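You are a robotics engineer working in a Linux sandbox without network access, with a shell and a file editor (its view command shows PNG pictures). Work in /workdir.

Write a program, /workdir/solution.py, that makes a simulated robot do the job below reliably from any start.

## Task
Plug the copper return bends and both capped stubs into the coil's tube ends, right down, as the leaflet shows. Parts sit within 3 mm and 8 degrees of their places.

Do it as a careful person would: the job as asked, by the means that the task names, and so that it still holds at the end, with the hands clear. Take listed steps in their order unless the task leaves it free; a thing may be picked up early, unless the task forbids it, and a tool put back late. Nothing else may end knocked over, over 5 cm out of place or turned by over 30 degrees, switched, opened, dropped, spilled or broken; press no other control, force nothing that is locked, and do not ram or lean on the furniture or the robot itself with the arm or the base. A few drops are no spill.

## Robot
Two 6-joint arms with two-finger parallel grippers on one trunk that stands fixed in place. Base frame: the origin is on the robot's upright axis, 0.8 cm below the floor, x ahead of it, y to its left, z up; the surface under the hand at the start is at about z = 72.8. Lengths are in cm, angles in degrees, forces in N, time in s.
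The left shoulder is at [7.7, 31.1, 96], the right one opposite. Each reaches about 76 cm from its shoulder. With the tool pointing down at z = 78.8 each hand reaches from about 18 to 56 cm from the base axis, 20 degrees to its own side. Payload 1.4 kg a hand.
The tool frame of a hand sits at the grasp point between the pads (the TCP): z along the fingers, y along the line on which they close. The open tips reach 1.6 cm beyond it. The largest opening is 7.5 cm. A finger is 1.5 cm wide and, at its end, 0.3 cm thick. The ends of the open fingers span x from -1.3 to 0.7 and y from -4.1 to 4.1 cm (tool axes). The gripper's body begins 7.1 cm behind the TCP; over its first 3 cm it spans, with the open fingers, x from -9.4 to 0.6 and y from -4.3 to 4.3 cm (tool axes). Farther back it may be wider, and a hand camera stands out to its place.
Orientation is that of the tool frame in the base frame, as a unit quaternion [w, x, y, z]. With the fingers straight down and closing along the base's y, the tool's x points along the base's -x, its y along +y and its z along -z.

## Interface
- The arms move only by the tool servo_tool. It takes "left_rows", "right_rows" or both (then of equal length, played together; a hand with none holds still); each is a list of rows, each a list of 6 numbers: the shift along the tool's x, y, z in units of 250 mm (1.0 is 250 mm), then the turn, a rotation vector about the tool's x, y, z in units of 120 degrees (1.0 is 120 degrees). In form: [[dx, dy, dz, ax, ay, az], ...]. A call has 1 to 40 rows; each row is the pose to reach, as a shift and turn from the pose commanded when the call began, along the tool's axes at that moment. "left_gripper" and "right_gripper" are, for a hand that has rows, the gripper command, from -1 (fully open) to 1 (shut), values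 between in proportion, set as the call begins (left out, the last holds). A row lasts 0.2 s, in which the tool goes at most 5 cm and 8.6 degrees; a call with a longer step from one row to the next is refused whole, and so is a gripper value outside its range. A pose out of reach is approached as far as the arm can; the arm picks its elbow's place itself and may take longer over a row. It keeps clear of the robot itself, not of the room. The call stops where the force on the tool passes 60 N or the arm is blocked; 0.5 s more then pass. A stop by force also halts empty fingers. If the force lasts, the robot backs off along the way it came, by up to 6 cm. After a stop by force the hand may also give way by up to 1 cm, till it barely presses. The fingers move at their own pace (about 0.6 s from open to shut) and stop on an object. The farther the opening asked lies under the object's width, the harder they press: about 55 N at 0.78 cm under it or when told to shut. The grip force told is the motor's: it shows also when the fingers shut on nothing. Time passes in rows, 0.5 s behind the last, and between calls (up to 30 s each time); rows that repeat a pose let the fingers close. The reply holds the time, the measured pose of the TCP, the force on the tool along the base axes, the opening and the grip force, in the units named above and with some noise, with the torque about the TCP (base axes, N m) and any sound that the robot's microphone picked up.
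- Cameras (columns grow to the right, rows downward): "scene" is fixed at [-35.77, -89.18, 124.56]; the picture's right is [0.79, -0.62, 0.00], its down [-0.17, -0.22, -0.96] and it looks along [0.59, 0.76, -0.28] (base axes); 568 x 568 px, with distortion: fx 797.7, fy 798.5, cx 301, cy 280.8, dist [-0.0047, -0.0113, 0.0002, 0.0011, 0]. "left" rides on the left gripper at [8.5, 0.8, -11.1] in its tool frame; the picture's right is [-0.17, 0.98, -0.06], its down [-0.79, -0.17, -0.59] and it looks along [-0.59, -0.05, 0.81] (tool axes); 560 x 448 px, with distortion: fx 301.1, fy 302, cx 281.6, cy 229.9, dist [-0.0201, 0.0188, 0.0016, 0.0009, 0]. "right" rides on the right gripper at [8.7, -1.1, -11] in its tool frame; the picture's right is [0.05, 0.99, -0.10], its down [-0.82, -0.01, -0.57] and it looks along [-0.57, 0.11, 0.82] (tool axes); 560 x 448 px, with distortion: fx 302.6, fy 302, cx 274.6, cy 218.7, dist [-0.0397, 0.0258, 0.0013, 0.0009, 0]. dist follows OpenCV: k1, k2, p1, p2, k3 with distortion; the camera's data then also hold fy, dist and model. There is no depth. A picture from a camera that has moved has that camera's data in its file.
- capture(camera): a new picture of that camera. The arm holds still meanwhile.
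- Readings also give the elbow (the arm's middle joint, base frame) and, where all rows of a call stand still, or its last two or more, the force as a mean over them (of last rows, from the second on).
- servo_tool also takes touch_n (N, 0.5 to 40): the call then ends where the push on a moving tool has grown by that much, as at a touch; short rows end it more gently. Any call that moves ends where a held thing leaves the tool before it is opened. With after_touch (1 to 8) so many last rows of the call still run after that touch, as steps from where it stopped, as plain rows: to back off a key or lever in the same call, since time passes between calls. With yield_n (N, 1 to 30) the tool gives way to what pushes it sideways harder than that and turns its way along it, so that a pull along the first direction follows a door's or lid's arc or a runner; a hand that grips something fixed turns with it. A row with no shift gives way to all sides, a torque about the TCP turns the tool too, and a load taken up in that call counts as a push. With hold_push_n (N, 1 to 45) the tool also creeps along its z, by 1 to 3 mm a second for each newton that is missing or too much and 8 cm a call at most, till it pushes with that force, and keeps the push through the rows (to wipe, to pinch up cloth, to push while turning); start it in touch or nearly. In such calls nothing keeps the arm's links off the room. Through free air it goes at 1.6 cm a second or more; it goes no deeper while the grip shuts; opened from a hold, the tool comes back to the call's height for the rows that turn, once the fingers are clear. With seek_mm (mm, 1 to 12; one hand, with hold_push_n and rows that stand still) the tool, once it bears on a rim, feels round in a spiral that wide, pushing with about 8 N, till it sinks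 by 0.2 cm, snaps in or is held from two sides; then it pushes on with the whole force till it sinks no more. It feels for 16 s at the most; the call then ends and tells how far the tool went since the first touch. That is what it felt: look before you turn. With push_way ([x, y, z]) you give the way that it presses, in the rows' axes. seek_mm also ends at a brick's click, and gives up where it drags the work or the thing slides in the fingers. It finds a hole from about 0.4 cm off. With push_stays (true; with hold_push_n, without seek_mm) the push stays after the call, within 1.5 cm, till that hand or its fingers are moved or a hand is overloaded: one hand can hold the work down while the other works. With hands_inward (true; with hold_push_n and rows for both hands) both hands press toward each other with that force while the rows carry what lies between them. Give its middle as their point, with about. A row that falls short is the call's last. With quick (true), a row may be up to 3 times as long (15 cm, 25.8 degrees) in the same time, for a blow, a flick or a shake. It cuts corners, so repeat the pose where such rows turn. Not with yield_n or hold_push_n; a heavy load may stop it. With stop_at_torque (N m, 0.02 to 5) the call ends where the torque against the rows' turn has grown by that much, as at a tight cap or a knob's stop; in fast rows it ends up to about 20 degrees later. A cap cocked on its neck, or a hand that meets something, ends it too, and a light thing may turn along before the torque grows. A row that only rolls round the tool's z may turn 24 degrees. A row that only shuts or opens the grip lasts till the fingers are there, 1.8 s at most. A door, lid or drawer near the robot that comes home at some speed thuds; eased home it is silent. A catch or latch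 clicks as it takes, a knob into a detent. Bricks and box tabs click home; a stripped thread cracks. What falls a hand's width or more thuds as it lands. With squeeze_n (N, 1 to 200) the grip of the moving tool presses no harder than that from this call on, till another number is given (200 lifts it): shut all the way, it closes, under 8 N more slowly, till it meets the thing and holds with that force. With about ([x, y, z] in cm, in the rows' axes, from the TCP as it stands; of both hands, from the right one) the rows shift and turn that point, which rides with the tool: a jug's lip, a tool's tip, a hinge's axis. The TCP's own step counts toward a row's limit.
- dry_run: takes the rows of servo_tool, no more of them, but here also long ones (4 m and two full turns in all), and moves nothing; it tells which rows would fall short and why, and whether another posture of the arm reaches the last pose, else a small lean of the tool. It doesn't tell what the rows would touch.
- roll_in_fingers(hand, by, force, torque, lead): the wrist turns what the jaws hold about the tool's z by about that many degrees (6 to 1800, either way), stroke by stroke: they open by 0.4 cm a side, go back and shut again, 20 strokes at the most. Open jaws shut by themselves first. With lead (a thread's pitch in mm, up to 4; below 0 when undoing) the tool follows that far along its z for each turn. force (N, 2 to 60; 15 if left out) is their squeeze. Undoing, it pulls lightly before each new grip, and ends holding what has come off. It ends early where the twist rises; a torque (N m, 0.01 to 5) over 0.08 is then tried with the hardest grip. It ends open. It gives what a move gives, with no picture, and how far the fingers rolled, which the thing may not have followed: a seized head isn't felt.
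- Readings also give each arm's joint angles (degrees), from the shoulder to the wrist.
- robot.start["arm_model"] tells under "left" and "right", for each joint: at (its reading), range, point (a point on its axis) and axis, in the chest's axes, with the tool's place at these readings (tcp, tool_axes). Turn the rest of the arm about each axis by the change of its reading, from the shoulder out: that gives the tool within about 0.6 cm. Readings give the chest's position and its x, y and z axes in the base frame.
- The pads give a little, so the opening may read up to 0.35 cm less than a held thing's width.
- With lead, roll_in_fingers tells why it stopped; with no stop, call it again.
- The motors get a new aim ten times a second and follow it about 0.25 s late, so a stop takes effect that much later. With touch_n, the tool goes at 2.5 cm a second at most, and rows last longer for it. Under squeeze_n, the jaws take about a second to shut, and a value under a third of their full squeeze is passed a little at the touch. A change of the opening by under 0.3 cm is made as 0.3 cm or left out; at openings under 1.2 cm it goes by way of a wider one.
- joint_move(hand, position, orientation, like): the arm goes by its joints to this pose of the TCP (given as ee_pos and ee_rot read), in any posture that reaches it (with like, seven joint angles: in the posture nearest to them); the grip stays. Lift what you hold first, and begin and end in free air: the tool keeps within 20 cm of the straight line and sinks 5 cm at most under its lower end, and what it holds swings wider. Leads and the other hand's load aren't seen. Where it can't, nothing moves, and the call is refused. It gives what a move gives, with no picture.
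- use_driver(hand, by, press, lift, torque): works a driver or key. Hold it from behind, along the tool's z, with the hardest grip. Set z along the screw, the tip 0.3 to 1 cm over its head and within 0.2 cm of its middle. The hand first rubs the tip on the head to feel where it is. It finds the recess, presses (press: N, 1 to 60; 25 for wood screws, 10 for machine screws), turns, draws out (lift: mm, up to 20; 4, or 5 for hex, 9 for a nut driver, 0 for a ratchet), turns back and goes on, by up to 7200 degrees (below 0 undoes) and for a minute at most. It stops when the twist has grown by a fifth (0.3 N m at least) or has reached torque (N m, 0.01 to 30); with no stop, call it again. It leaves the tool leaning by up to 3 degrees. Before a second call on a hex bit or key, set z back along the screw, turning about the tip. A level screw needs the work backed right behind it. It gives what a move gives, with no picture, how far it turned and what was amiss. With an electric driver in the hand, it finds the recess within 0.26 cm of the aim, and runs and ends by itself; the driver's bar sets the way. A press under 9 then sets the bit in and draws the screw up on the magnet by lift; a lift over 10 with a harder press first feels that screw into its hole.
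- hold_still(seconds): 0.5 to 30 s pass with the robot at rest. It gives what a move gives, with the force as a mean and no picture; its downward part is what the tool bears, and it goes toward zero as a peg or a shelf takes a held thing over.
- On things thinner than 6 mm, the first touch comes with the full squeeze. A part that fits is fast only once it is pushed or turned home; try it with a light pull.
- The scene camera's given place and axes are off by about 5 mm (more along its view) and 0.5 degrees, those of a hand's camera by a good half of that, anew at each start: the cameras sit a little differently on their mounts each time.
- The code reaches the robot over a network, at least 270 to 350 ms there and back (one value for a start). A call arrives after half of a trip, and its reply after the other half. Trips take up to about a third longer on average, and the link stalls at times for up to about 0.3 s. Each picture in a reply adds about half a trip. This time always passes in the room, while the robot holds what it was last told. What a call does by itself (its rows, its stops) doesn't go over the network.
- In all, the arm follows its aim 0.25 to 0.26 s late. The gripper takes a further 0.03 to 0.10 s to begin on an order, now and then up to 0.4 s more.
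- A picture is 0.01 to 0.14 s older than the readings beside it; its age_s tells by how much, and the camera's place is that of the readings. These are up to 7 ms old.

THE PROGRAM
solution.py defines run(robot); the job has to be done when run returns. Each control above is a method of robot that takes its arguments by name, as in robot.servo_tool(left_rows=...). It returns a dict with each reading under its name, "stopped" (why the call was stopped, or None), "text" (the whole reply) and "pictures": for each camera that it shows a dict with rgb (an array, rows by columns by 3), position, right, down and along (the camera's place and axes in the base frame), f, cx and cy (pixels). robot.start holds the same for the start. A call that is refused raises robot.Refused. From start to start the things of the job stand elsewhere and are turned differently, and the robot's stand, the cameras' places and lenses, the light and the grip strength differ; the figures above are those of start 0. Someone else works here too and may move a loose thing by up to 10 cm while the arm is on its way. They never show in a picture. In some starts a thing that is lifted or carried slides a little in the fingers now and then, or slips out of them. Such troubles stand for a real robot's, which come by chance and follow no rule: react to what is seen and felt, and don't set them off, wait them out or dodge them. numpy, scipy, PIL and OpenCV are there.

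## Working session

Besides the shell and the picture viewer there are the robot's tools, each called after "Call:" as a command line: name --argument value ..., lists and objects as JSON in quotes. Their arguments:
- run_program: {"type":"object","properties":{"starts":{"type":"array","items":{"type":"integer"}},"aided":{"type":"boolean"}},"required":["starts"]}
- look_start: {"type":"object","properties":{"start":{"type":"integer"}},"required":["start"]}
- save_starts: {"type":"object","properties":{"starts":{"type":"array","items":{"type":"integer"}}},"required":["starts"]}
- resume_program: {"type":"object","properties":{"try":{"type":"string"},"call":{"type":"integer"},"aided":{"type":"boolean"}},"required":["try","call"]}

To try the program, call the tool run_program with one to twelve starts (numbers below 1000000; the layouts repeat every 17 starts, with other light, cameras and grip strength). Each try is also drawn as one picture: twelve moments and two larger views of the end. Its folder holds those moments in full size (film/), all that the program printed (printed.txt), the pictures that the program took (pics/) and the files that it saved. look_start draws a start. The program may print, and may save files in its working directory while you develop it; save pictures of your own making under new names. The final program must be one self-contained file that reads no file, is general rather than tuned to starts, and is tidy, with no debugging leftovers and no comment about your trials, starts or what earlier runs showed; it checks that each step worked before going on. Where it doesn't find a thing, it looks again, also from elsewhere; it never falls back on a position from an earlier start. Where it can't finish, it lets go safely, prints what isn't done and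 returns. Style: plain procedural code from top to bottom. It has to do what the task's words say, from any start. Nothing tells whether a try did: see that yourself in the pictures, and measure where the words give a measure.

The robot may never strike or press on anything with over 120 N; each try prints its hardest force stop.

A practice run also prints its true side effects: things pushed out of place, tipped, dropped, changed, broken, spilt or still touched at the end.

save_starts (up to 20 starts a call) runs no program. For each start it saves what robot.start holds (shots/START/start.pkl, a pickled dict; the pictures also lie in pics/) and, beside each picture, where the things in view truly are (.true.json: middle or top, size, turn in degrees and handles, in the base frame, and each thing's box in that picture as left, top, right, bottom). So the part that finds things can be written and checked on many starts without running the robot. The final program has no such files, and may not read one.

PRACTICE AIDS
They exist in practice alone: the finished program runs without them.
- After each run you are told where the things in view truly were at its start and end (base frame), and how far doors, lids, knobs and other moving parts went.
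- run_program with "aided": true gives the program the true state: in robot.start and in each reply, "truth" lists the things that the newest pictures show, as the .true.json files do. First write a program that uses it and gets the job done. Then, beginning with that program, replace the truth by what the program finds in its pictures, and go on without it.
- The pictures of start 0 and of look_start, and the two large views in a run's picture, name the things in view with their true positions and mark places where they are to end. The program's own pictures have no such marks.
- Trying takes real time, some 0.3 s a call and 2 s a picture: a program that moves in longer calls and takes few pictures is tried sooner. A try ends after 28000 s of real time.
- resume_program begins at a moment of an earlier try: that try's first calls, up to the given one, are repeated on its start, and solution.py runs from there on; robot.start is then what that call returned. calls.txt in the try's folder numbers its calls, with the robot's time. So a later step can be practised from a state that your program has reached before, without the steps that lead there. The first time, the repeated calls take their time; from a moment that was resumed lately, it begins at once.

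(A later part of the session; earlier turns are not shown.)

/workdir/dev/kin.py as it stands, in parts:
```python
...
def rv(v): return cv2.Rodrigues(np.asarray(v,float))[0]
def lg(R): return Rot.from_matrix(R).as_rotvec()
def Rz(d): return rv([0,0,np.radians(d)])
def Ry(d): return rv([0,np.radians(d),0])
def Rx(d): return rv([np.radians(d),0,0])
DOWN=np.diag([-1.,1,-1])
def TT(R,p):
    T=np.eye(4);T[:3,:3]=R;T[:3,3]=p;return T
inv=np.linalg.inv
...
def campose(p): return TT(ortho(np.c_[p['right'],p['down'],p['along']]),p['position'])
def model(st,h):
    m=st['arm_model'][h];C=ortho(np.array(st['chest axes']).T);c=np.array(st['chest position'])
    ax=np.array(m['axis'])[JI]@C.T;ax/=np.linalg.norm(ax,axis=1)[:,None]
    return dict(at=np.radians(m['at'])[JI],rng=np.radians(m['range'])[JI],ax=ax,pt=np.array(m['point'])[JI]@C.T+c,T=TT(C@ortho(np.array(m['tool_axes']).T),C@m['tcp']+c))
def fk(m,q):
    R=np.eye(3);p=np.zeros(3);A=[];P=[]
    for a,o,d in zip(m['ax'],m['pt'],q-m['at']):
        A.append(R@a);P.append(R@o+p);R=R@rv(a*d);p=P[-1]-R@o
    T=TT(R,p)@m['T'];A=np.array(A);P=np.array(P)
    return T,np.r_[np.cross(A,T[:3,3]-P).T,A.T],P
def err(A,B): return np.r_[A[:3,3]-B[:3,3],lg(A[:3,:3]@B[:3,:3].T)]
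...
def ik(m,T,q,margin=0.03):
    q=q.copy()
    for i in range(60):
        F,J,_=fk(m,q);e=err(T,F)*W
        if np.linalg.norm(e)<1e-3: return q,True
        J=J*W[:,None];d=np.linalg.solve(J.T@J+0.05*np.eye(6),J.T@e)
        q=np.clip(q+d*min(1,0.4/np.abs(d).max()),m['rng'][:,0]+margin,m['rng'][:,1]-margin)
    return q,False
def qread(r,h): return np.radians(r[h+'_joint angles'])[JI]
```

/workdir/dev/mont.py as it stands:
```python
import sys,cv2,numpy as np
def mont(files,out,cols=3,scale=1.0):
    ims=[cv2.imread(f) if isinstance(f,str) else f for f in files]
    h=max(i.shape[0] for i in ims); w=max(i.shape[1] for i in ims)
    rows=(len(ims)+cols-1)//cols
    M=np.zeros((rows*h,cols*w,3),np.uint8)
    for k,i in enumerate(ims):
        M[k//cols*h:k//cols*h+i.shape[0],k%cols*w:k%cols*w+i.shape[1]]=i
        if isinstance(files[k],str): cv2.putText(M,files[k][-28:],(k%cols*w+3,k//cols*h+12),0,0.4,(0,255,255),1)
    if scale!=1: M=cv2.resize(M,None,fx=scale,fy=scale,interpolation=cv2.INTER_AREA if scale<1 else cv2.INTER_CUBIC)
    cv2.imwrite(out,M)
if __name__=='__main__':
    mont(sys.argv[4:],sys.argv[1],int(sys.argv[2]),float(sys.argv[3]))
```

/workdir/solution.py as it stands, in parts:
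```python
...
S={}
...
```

```bash
cd /workdir; cat > dev/base1.py <<'E'
import pickle,time
np.set_printoptions(precision=2,suppress=True,linewidth=200)
LOG=[];S={}
def call(name,**k):
    t=time.time(); r=getattr(S['robot'],name)(**k); LOG.append((name,k,r,dict(S['q']),time.time()-t))
    if 'left_ee_pos' in r: S['r']=r
    return r
def init(robot):
    S['robot']=robot; S['r']=robot.start; S['m']={h:model(robot.start,h) for h in('left','right')}; S['q']={h:S['m'][h]['at'].copy() for h in S['m']}
    LOG.append(('start',{},robot.start,dict(S['q']),0))
def show(h,tag=''):
    r=S['r'];extra=[l for l in r['text'].split('\n') if not l.startswith(('left_','right_','time','chest','left joints','right joints'))]
    print(len(LOG)-1,tag,h[0],r[h+'_ee_pos'],'dq',np.degrees(S['q'][h]-qread(r,h)),'F',r[h+'_force'],'op',r[h+'_opening'],r[h+'_finger_force'],r['stopped'] or '',extra or '')
def play(h,qs,**k):
    m=S['m'][h];T0=inv(fk(m,S['q'][h])[0]);rows=[]
    for q in qs:
        D=T0@fk(m,q)[0];rows.append([float(x) for x in np.r_[D[:3,3]/25,np.degrees(lg(D[:3,:3]))/120]])
    S['q'][h]=qs[-1].copy()
    if 'grip' in k: k[h+'_gripper']=1-k.pop('grip')/3.75
    r=call('servo_tool',**{h+'_rows':rows},**k); show(h); return r
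def go(h,p,R,step=4.,hold=0,**k):
    m=S['m'][h];q=S['q'][h];T0=fk(m,q)[0];e=err(TT(R,p),T0)
    n=int(max(1,np.ceil(np.linalg.norm(e[:3])/step),np.ceil(np.degrees(np.linalg.norm(e[3:]))/8)))
    qs=[]
    for i in range(n):
        a=(i+1)/n;q,ok=ik(m,TT(rv(e[3:]*a)@T0[:3,:3],T0[:3,3]+a*e[:3]),q,0.05)
        if not ok or q[2]<0.3: print('unreachable',p); return None
        qs.append(q)
    return play(h,qs+[q]*hold,**k)
def cap(c): return call('capture',camera=c)
def dump(): pickle.dump(LOG,open('log.pkl','wb'))
E
cat dev/kin.py dev/base1.py > solution.py; cat >> solution.py <<'E'
def run(robot):
    init(robot)
    rng=np.random.default_rng(0)
    try:
        T={t['name']:t for t in robot.start['truth']}
        c=np.array(T['evaporator coil']['centre'])
        go('left',[26,42,98],Ry(-10)@DOWN);go('right',[26,-42,98],Ry(-10)@DOWN)
        for h,s in(('left',1),('right',-1)):
            for yaw in (0,0,0,40,80,100,60,20,-30,-70,-100,-80,-50,0):
                n=0
                for k in range(60):
                    tilt=rng.uniform(0,45);R=Rz(-s*rng.uniform(0,25))@Ry(-tilt)@Rx(rng.uniform(-15,15))@Rz(yaw+s*12)@DOWN
                    p=c*[1,1,0]+[0,s*rng.uniform(-2,8),86]-R@[-0.42,0,0.9]*rng.uniform(7,16)+R@[-2,0,0]
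                    if p[2]<92 or p[0]>c[0]+2: continue
                    if go(h,p,R): cap(h);n+=1
                    if n==3:break
            go(h,[34,s*20,95],Ry(-20)@DOWN)
            if h=='left':
                b=np.array(robot.start['truth'][0]['centre'])
            else: b=np.array(T['yellow capped inlet stub']['centre'])+[0,-1.5,1]
            for yaw,tilt in((0,15),(35,25),(-35,25)):
                go(h,b+[0,0,8],Rz(yaw)@Ry(-tilt)@DOWN);cap(h)
            for g in (5,3,1.2,0,7.5):
                play(h,[S['q'][h]]*3,grip=g);cap(h)
            go(h,[34,s*20,95],Ry(-20)@DOWN)
            go(h,[26,s*42,98],Ry(-10)@DOWN)
    finally:
        dump()
E
```

```text
(no output)
```

Call:
run_program --starts '[1,7,14]' --aided true

```text
start 1: the program ran to its end; ended at 224 s after 204 calls; force stops 0; side effects: none; picture: runs/005_start1/film.png
truly, at the start (base frame, cm): return bend middle [40.6, 4.6, 74.4], turned -58.0 degrees; return bend middle [38.5, 14.8, 74.4], turned 54.0 degrees; return bend middle [48.1, 26.5, 74.4], turned 86.0 degrees; return bend middle [52.9, 26.2, 74.4], turned 86.0 degrees; return bend middle [41.7, -27.0, 73.5], turned -2.0 degrees; return bend middle [45.1, -20.7, 74.4], turned 86.0 degrees; return bend middle [48.9, -28.2, 73.5], turned 166.0 degrees; yellow capped inlet stub middle [33.0, -20.7, 76.1], turned 67.0 degrees; blue capped outlet stub middle [32.1, -23.6, 76.1], turned 44.0 degrees; evaporator coil middle [49.0, 2.8, 78.9], turned -94.0 degrees; coil job board middle [44.2, 3.1, 72.6], turned -94.0 degrees; coil leaflet middle [64.7, -11.8, 84.9], turned -94.0 degrees; sponge middle [56.1, -45.7, 73.3]
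truly, at the end (base frame, cm): return bend middle [40.6, 4.6, 74.4], turned -58.0 degrees; return bend middle [38.5, 14.8, 74.4], turned 54.0 degrees; return bend middle [48.1, 26.5, 74.4], turned 86.0 degrees; return bend middle [41.7, -27.0, 73.5], turned -2.0 degrees; return bend middle [45.1, -20.7, 74.4], turned 86.0 degrees; return bend middle [48.9, -28.2, 73.5], turned 166.0 degrees; yellow capped inlet stub middle [33.0, -20.7, 76.1], turned 67.0 degrees; blue capped outlet stub middle [32.1, -23.6, 76.1], turned 44.0 degrees; sponge middle [56.1, -45.7, 73.3]
truly, parts that move: long nose pliers handle turns from 0 (shut) to 35 (open) degrees: -0 at the start, -0 to -0 on the way, -0 at the end; degreaser spray trigger turns from 0 (shut) to 20 (open) degrees: -0 at the start, -0 to -0 on the way, -0 at the end
le [46.41 -0.47 92.04]
unreachable [47.61 -0.02 92.92]
unreachable [47.54  1.86 99.4 ]
unreachable [46.91  2.77 97.69]
unreachable [49.9   2.69 97.6 ]
unreachable [42.27  8.46 97.18]
unreachable [47.3  -0.73 92.78]
unreachable [43.82  2.11 95.22]
unreachable [43.49 -0.36 94.3 ]
168  r [44.14, -1.65, 90.77] dq [ 0.01 -1.17 -0.57 -1.25  1.58 -1.01] F [1.3, 0.2, -0.2] op 7.5 0.1  
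unreachable [42.01 -0.45 98.75]
unreachable [43.05 -0.22 96.77]
170  r [47.78, -2.34, 96.1] dq [-0.29  1.58 -1.42  4.31 -1.99 -1.26] F [-3.3, -1.4, -1.5] op 7.5 0.1  
172  r [42.62, 1.68, 90.74] dq [ 0.37 -2.25  1.41 -4.46  1.53  0.45] F [1.7, 3.0, 0.3] op 7.5 0.1  
174  r [39.97, 4.15, 94.84] dq [ 0.17  1.29 -1.48  3.42  2.67  0.96] F [-2.9, -3.1, -0.8] op 7.5 0.1  
176  r [41.94, 5.16, 95.32] dq [-0.36  1.15 -0.53 -1.59 -2.39 -1.51] F [-3.3, -3.3, -0.6] op 7.5 0.1  
178  r [41.3, 5.66, 92.06] dq [ 0.11 -0.32  0.77 -2.49  2.9   1.4 ] F [1.2, 2.7, 1.1] op 7.5 0.0  
unreachable [45.71 -0.06 97.14]
unreachable [47.45  3.   92.83]
180  r [38.87, -1.73, 91.36] dq [ 0.07 -1.91  1.31 -0.46  1.34 -2.4 ] F [1.7, 2.5, 0.8] op 7.5 0.1  
182  r [42.11, -2.67, 93.67] dq [-0.06  1.47 -0.6   1.76 -2.08 -2.22] F [-2.4, -3.1, -0.2] op 7.5 0.0  
unreachable [42.76  2.04 95.14]
184  r [43.81, -3.31, 93.96] dq [-0.13  1.38 -1.38  1.19 -1.48 -1.06] F [-4.5, -3.0, -1.1] op 7.5 0.1  
186  r [34.58, -19.23, 95.26] dq [-0.09 -0.55  1.01  0.64  1.34 -0.85] F [1.2, 0.7, 2.0] op 7.5 0.0  
187  r [32.61, -22.31, 85.62] dq [-0.46  0.39  1.02 -2.75 -1.08 -0.99] F [0.4, 0.1, 1.8] op 7.5 0.1  
189  r [32.73, -22.37, 84.81] dq [-0.43 -1.2   0.92 -1.42 -1.57 -2.41] F [2.9, 1.7, -0.2] op 7.5 0.1  
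191  r [32.93, -22.14, 84.96] dq [ 0.49  0.75 -1.15  1.78  1.48  2.83] F [-1.9, -2.3, -0.3] op 7.5 0.2  
193  r [32.75, -22.26, 84.92] dq [ 0.49  0.65 -1.15  0.98  0.88  0.63] F [-1.3, -0.8, -0.8] op 5.01 0.1  
195  r [32.76, -22.26, 84.92] dq [ 0.49  0.65 -1.15  0.98  0.88  0.53] F [-1.6, -2.7, -1.2] op 3.0 0.0  
197  r [32.76, -22.25, 84.92] dq [ 0.49  0.65 -1.15  0.98  0.88  0.43] F [-2.2, -3.1, -0.7] op 1.2 0.0  
199  r [32.76, -22.26, 84.94] dq [ 0.49  0.65 -1.15  0.98  0.88  0.43] F [-1.9, -1.2, -0.6] op 0.0 41.8  
201  r [32.76, -22.26, 84.94] dq [ 0.49  0.65 -1.15  0.98  0.88  0.43] F [-1.4, -1.8, 0.1] op 7.5 0.0  
203  r [34.5, -20.2, 94.15] dq [ 0.11 -0.75 -1.29  2.34 -1.46 -2.04] F [0.4, 0.1, -0.9] op 7.5 0.0  
204  r [25.98, -42.1, 98.08] dq [-0.34  0.99 -0.65  1.12 -1.47 -2.87] F [-1.5, 1.1, -1.2] op 7.5 0.1

start 7: the program ran to its end; ended at 222 s after 208 calls; force stops 0; side effects: none; picture: runs/005_start7/film.png
truly, at the start (base frame, cm): return bend middle [40.3, 14.6, 75.4], turned -42.0 degrees; return bend middle [44.2, 22.4, 75.4], turned 90.0 degrees; return bend middle [48.3, 28.9, 74.5], turned 16.0 degrees; return bend middle [54.7, 29.3, 74.5], turned -26.0 degrees; return bend middle [44.0, -25.3, 75.4], turned 90.0 degrees; return bend middle [48.9, -25.3, 75.4], turned 90.0 degrees; return bend middle [53.8, -25.3, 75.4], turned 90.0 degrees; yellow capped inlet stub middle [36.2, -20.7, 77.1], turned -159.0 degrees; blue capped outlet stub middle [39.2, -27.5, 77.1], turned -22.0 degrees; evaporator coil middle [51.4, -1.5, 80.0], turned -90.0 degrees; coil job board middle [46.5, -1.5, 73.6], turned -90.0 degrees; coil leaflet middle [68.0, -15.0, 85.9], turned -90.0 degrees
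truly, at the end (base frame, cm): return bend middle [40.3, 14.6, 75.4], turned -42.0 degrees; return bend middle [44.2, 22.4, 75.4], turned 90.0 degrees; return bend middle [48.3, 28.9, 74.5], turned 16.0 degrees; return bend middle [54.7, 29.3, 74.5], turned -26.0 degrees; return bend middle [44.0, -25.3, 75.4], turned 90.0 degrees; return bend middle [48.9, -25.3, 75.4], turned 90.0 degrees; return bend middle [53.8, -25.3, 75.4], turned 90.0 degrees; yellow capped inlet stub middle [36.2, -20.7, 77.1], turned -159.0 degrees; blue capped outlet stub middle [39.2, -27.5, 77.1], turned -22.0 degrees; sponge middle [62.1, -48.1, 74.3]
truly, parts that move: long nose pliers handle turns from 0 (shut) to 35 (open) degrees: -0 at the start, -0 to -0 on the way, -0 at the end; degreaser spray trigger turns from 0 (shut) to 20 (open) degrees: -0 at the start, -0 to -0 on the way, -0 at the end
.51, 96.86] dq [ 0.39 -1.04  1.07 -3.65  0.73  0.79] F [2.0, 1.3, 0.9] op 7.5 0.1  
unreachable [52.29 -0.42 99.65]
unreachable [51.37 -3.08 94.11]
unreachable [49.72  2.31 99.55]
unreachable [43.83 -3.52 97.04]
unreachable [44.43  2.83 95.59]
170  r [49.86, -4.95, 95.89] dq [-0.66  1.44 -1.89  3.91 -1.59 -1.09] F [-3.0, -1.3, -2.2] op 7.5 0.0  
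172  r [44.76, -7.98, 95.0] dq [ 0.5  -1.05  1.21 -3.36  1.19 -2.05] F [3.4, 0.1, 0.9] op 7.5 0.0  
174  r [46.48, -3.32, 99.01] dq [ 0.32  1.26 -1.62  2.85 -0.96  1.21] F [-3.8, -1.7, -1.6] op 7.5 0.1  
unreachable [47.32  0.65 95.72]
unreachable [43.46 -1.93 95.87]
176  r [42.07, -4.48, 94.26] dq [ 0.53 -1.53  1.5  -5.08  1.08 -0.7 ] F [2.8, 0.9, 0.2] op 7.5 0.0  
178  r [45.35, -1.12, 92.8] dq [ 0.43  1.41 -1.57  2.18  2.22 -1.3 ] F [-2.4, -2.3, -1.4] op 7.5 0.1  
180  r [43.91, -5.07, 91.14] dq [-0.38 -1.49  1.08 -2.97 -3.   -1.31] F [3.2, 1.1, -0.1] op 7.5 0.1  
182  r [49.23, -4.55, 93.24] dq [ 0.59  1.54 -1.56  1.84  0.87  1.27] F [-4.8, -2.7, -2.0] op 7.5 0.1  
184  r [46.16, -6.42, 98.36] dq [-0.67  1.54 -1.55  1.87 -1.42 -2.79] F [-6.8, -2.7, -2.9] op 7.5 0.0  
186  r [45.32, -5.01, 97.78] dq [ 0.11  1.18  0.49 -0.75  2.06  1.46] F [0.1, 1.1, 1.2] op 7.5 0.2  
unreachable [47.61 -4.53 97.83]
188  r [39.6, -0.26, 93.92] dq [ 0.08 -1.5   1.25 -2.99  3.29  1.69] F [2.2, 3.3, 0.9] op 7.5 0.1  
190  r [34.99, -19.75, 95.0] dq [-0.55 -1.46  1.19  0.96 -1.94 -1.89] F [1.7, 0.9, -0.4] op 7.5 0.1  
191  r [35.66, -22.06, 86.72] dq [-0.96  1.11  0.35 -2.01 -1.27 -1.43] F [0.2, 0.2, 1.0] op 7.5 0.0  
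193  r [35.91, -22.15, 85.78] dq [-0.83 -1.16  0.9  -1.42 -1.96 -2.69] F [3.3, 1.7, 1.0] op 7.5 0.1  
195  r [35.98, -22.26, 86.03] dq [ 0.55  1.11 -1.44  1.71  1.51  2.84] F [-2.6, -1.9, -1.5] op 7.5 0.0  
197  r [35.89, -22.4, 86.02] dq [ 0.55  0.71 -1.04  0.51  0.81  0.74] F [-2.6, -2.5, 0.0] op 5.0 0.0  
199  r [35.9, -22.36, 86.02] dq [ 0.55  0.71 -1.04  0.51  0.81  0.44] F [-2.2, -1.7, -0.9] op 3.0 0.1  
201  r [35.9, -22.36, 86.03] dq [ 0.55  0.71 -1.04  0.51  0.81  0.54] F [-0.7, -1.9, 0.1] op 1.2 0.1  
203  r [35.9, -22.37, 86.03] dq [ 0.55  0.71 -1.04  0.51  0.81  0.54] F [-1.6, -1.2, -0.7] op 0.0 41.9  
205  r [35.9, -22.37, 86.03] dq [ 0.55  0.71 -1.04  0.51  0.81  0.54] F [-2.1, -1.7, 0.2] op 7.5 0.0  
207  r [34.49, -20.28, 94.19] dq [ 0.35 -0.86 -1.1   2.06 -1.54 -2.19] F [0.8, -0.2, -0.9] op 7.5 0.0  
208  r [25.98, -41.77, 97.78] dq [-0.9   1.05 -1.44  1.44 -1.36 -3.33] F [-1.4, 0.9, -2.0] op 7.5 0.0

start 14: the program ran to its end; ended at 225 s after 202 calls; force stops 0; side effects: none; picture: runs/005_start14/film.png
truly, at the start (base frame, cm): return bend middle [30.6, 25.3, 73.5], turned 52.0 degrees; return bend middle [36.9, 39.8, 73.9], turned 95.0 degrees; return bend middle [41.6, 40.2, 73.9], turned 95.0 degrees; return bend middle [40.2, 47.9, 73.0], turned -5.0 degrees; return bend middle [38.4, 1.9, 73.9], turned 49.0 degrees; return bend middle [46.0, -13.1, 73.0], turned 3.0 degrees; return bend middle [50.3, -4.8, 73.9], turned 95.0 degrees; yellow capped inlet stub middle [34.0, -6.3, 75.5], turned 33.0 degrees; blue capped outlet stub middle [35.6, -14.3, 74.7], turned -96.0 degrees; evaporator coil middle [45.9, 17.7, 78.3], turned -85.0 degrees; coil job board middle [41.3, 17.3, 72.2], turned -85.0 degrees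; paint brush middle [54.9, 45.8, 72.0], turned -78.0 degrees; sponge middle [58.9, -25.8, 72.9]; coil leaflet middle [63.9, 5.8, 84.5], turned -85.0 degrees; wire brush middle [63.4, 42.4, 73.2], turned -70.0 degrees
truly, at the end (base frame, cm): return bend middle [30.6, 25.3, 73.5], turned 52.0 degrees; return bend middle [36.9, 39.8, 73.9], turned 95.0 degrees; return bend middle [41.6, 40.2, 73.9], turned 95.0 degrees; return bend middle [38.4, 1.9, 73.9], turned 49.0 degrees; return bend middle [46.0, -13.1, 73.0], turned 3.0 degrees; return bend middle [50.3, -4.8, 73.9], turned 95.0 degrees; yellow capped inlet stub middle [34.0, -6.3, 75.5], turned 33.0 degrees; blue capped outlet stub middle [35.6, -14.3, 74.7], turned -96.0 degrees; evaporator coil middle [45.9, 17.7, 78.3], turned -85.0 degrees; coil job board middle [41.3, 17.3, 72.2], turned -85.0 degrees; paint brush middle [54.9, 45.8, 72.0], turned -78.0 degrees; sponge middle [58.9, -25.8, 72.9]
truly, parts that move: long nose pliers handle turns from 0 (shut) to 35 (open) degrees: -0 at the start, -0 to -0 on the way, -0 at the end; degreaser spray trigger turns from 0 (shut) to 20 (open) degrees: -0 at the start, -0 to -0 on the way, -0 at the end
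.07 22.54 98.52]
unreachable [37.33 20.1  95.58]
unreachable [39.82 13.58 92.74]
unreachable [44.31 12.76 99.51]
unreachable [37.26 16.33 94.56]
unreachable [37.48 14.48 96.01]
unreachable [36.08 13.16 95.97]
unreachable [36.64 18.82 96.87]
unreachable [42.62 19.74 99.53]
168  r [43.5, 8.45, 91.67] dq [ 0.05 -2.11  0.89 -1.55 -2.16 -1.7 ] F [3.5, 3.2, -0.2] op 7.52 0.0  
170  r [39.37, 10.67, 91.58] dq [-0.   -1.93  1.26 -4.64  1.41  1.17] F [2.0, 2.1, 0.8] op 7.52 0.0  
172  r [41.37, 12.18, 95.1] dq [ 0.4   1.33 -1.22  2.95  1.12 -1.4 ] F [-2.4, -2.7, -2.1] op 7.52 0.0  
unreachable [43.7  18.88 92.42]
174  r [40.46, 13.96, 93.07] dq [ 0.17  1.19 -0.75  1.41  1.54 -1.07] F [-2.6, -5.0, -1.6] op 7.52 0.2  
unreachable [38.24 14.37 93.18]
unreachable [43.43 18.46 96.28]
unreachable [36.56 24.06 96.84]
unreachable [42.11 19.58 92.98]
unreachable [45.29 17.97 93.73]
176  r [39.25, 13.27, 91.82] dq [-0.19 -1.77  1.52 -3.93 -2.31 -0.76] F [2.4, 3.3, -0.5] op 7.52 0.0  
unreachable [39.55 16.35 96.33]
178  r [34.19, 11.12, 93.34] dq [ 0.2   1.49 -0.92  1.35  2.05 -1.64] F [-0.4, -2.3, -0.8] op 7.52 0.0  
unreachable [40.71 18.6  93.52]
180  r [36.12, 15.31, 92.92] dq [ 0.29  1.45 -1.16  2.86  1.45  1.48] F [-1.0, -4.8, -1.2] op 7.52 0.1  
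182  r [39.92, 7.97, 91.29] dq [-0.07 -2.07  1.28 -1.87 -2.2  -1.29] F [2.7, 3.8, 0.1] op 7.52 0.1  
184  r [34.82, -19.25, 95.1] dq [-0.24 -1.    0.98  1.42  0.57 -1.58] F [2.4, 0.8, 1.0] op 7.52 0.1  
185  r [33.08, -8.55, 84.59] dq [ 0.31  1.06 -1.21 -1.2   0.78  1.56] F [-0.9, -1.4, -0.7] op 7.52 0.0  
187  r [33.79, -8.26, 83.89] dq [ 0.17 -1.72  1.2  -2.24 -1.   -2.37] F [1.8, 1.4, -0.4] op 7.52 0.1  
189  r [34.08, -7.64, 84.76] dq [ 0.43  1.15 -0.98  1.9   1.14  3.07] F [-2.4, -1.9, -0.5] op 7.52 0.0  
191  r [33.96, -7.78, 84.74] dq [ 0.43  1.15 -0.98  1.2   0.94  0.97] F [-1.2, -3.2, -0.1] op 5.0 0.0  
193  r [33.96, -7.78, 84.74] dq [ 0.43  1.15 -0.98  1.2   0.94  0.97] F [-0.4, -2.5, 0.1] op 3.0 0.0  
195  r [33.96, -7.78, 84.74] dq [ 0.43  1.15 -0.98  1.2   0.94  0.97] F [-0.9, -2.0, 0.2] op 1.2 0.0  
197  r [33.96, -7.78, 84.74] dq [ 0.43  1.15 -0.98  1.2   0.94  0.97] F [-1.7, -1.9, -0.7] op 0.0 41.1  
199  r [33.96, -7.78, 84.74] dq [ 0.43  1.15 -0.98  1.2   0.94  0.97] F [-1.8, -2.1, -0.2] op 7.44 0.1  
201  r [34.21, -20.11, 94.13] dq [-0.24 -0.8  -1.22  1.72 -1.93 -3.48] F [-0.1, -0.3, -1.5] op 7.44 0.1  
202  r [26.09, -42.1, 97.83] dq [-0.24  0.9  -1.25  1.89 -1.16 -2.95] F [-2.4, 0.6, -1.9] op 7.44 0.1
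```

```bash
cd /workdir; cat > dev/logs.py <<'E'
import pickle,sys
from kin import *
from mont import mont
np.set_printoptions(precision=2,suppress=True,linewidth=200)
def load(run):
    L=pickle.load(open(f'runs/{run}/log.pkl','rb'));V=[]
    for i,(n,k,r,q,t) in enumerate(L):
        if 'left_ee_pos' in r: last=r
        if n=='capture' and k['camera']!='scene':
            h=k['camera'];p=r['pictures'][h]
            V.append(dict(i=i,h=h,pic=p,r=last,qc=q[h],truth=r.get('truth'),K=np.array([[p['f'],0,p['cx']],[0,p['fy'],p['cy']],[0,0,1]]),dist=np.array(p['dist'],float),rgb=p['rgb'],C=campose(p)))
    return L,V
E
cat > dev/t2.py <<'E'
from logs import *
L,V=load('005_start1');L2,V2=load('005_start7')
l=[v for v in V if v['h']=='left'];r=[v for v in V2 if v['h']=='right']
mont([v['rgb'][::-1,::-1,::-1] for v in (l[1],l[14],l[-8],l[-4],l[-3],l[-2],r[2],r[16],r[-7])],'v/a.png',3,1.15)
E
python3 dev/t2.py
```

```text
(no output)
```

View /workdir/v/a.png

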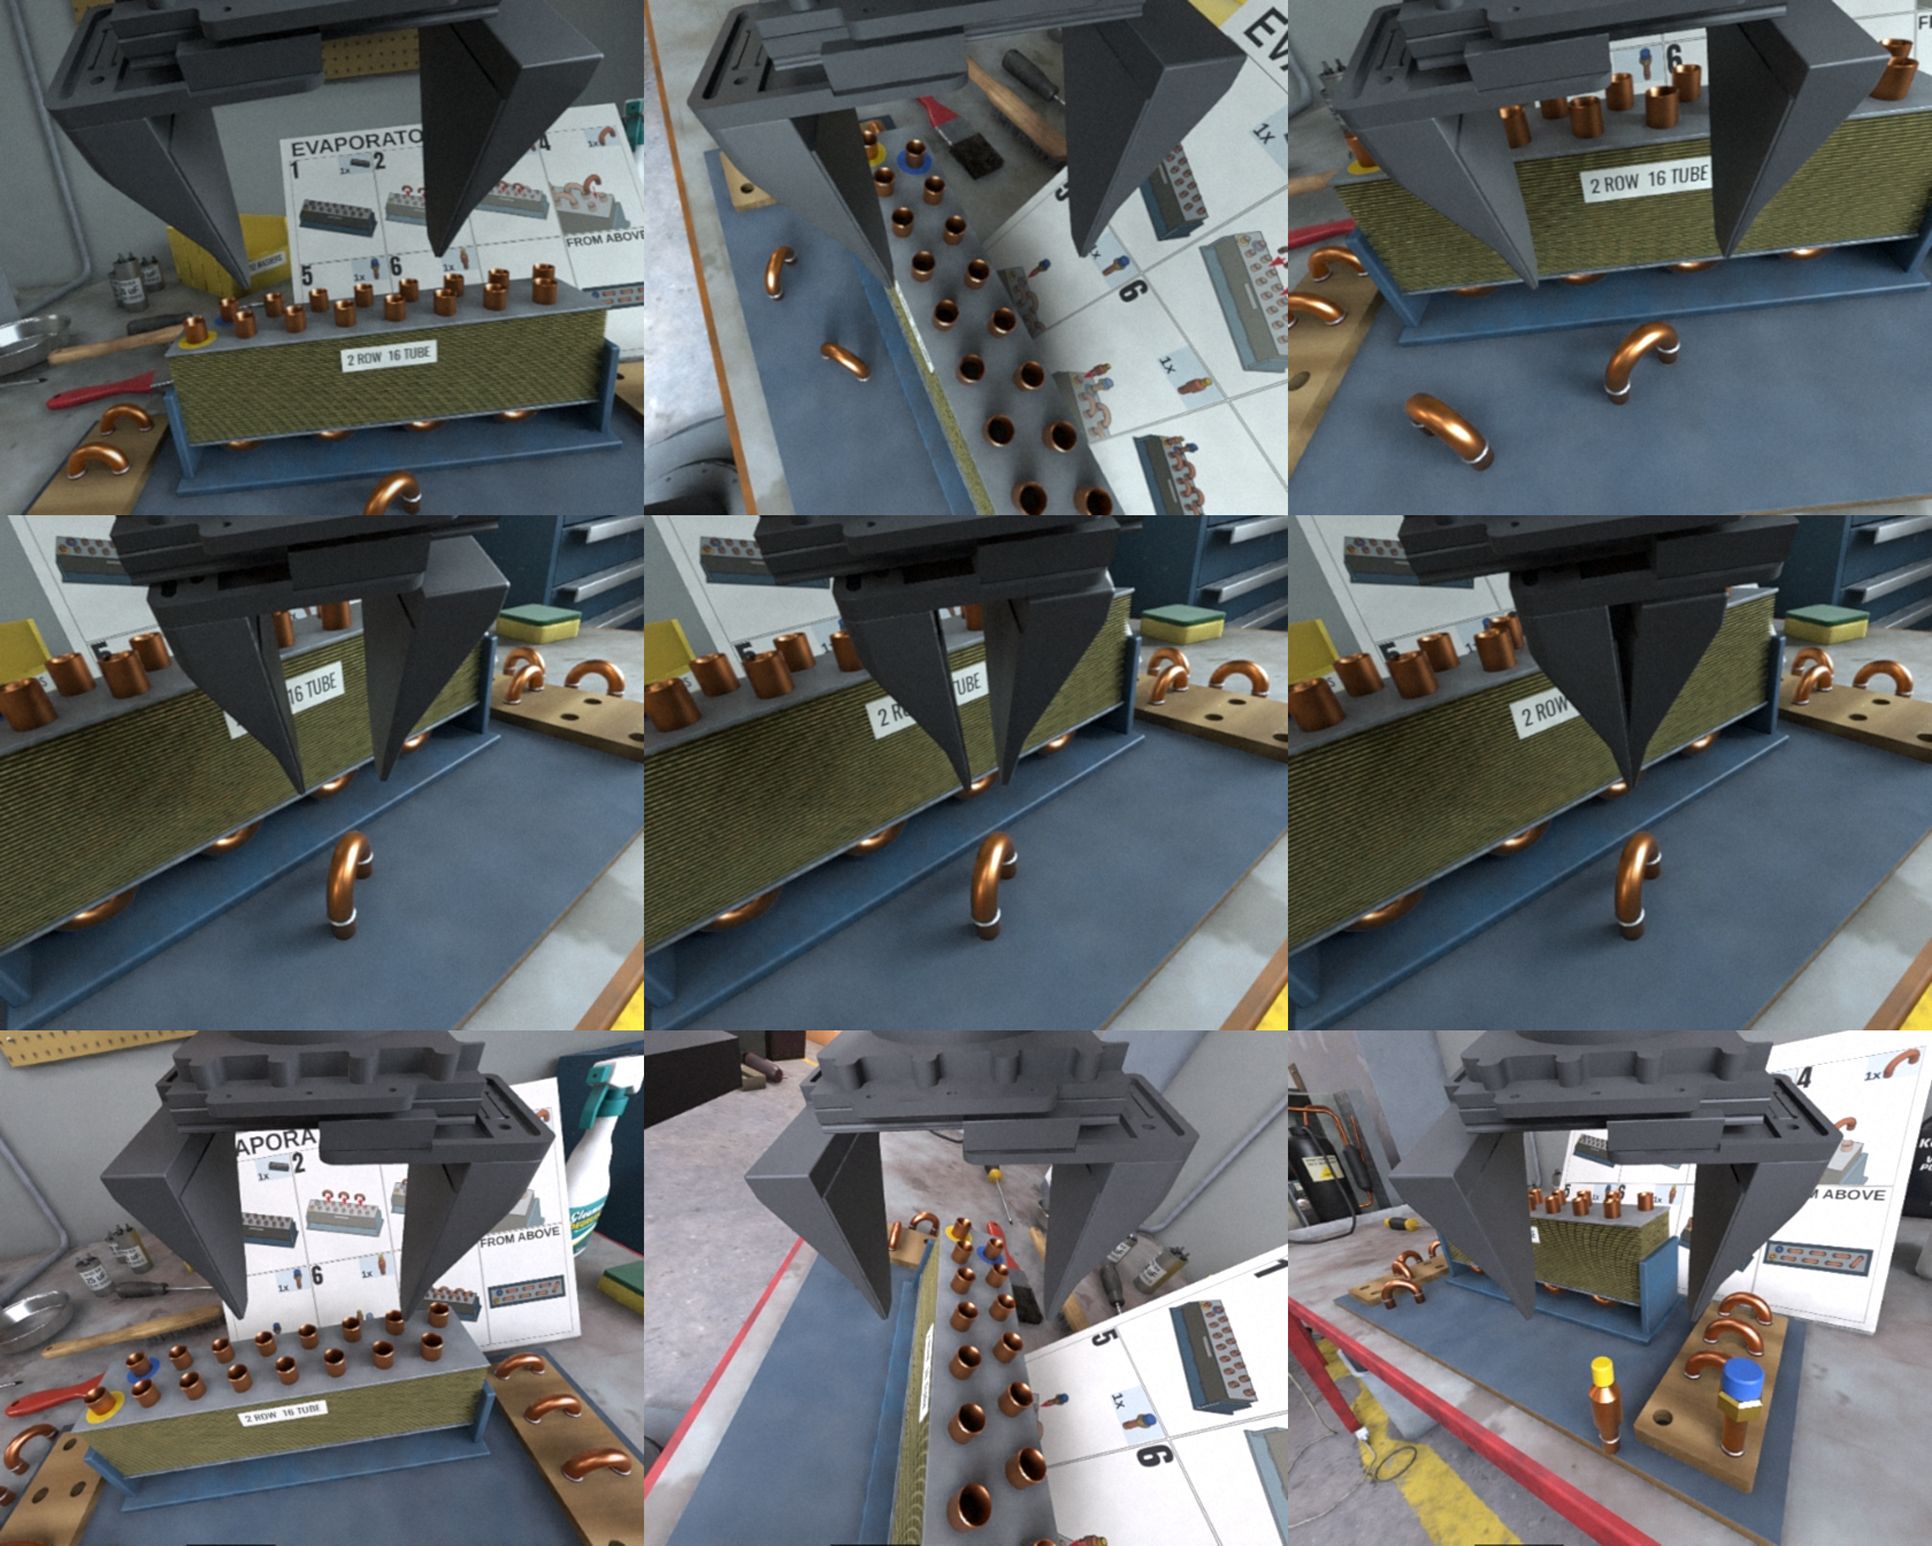

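```bash
cd /workdir; cat > dev/t2.py <<'E'
from logs import *
L,V=load('005_start1');L2,V2=load('005_start7')
l=[v for v in V if v['h']=='left'];r=[v for v in V2 if v['h']=='right']
def cr(im,x,y,w=110):
    return cv2.resize(im[max(0,y-w//2):y+w//2,x-w//2:x+w//2],(440,440),interpolation=cv2.INTER_CUBIC)
f=lambda v:v['rgb'][::-1,::-1,::-1]
s1=cv2.imread('shots/1/pics/000_scene.png');s12=cv2.imread('shots/12/pics/000_scene.png');s7=cv2.imread('shots/7/pics/000_scene.png')
mont([cr(f(r[16]),310,392),cr(f(r[-7]),335,330,160),cr(f(l[14]),340,350),cr(f(l[-8]),310,320),cr(s1,400,490,130),cr(s12,270,440,170),cr(s12,230,100,330),cr(s7,230,130,280)],'v/a.png',4,1)
E
python3 dev/t2.py
```

```text
(no output)
```

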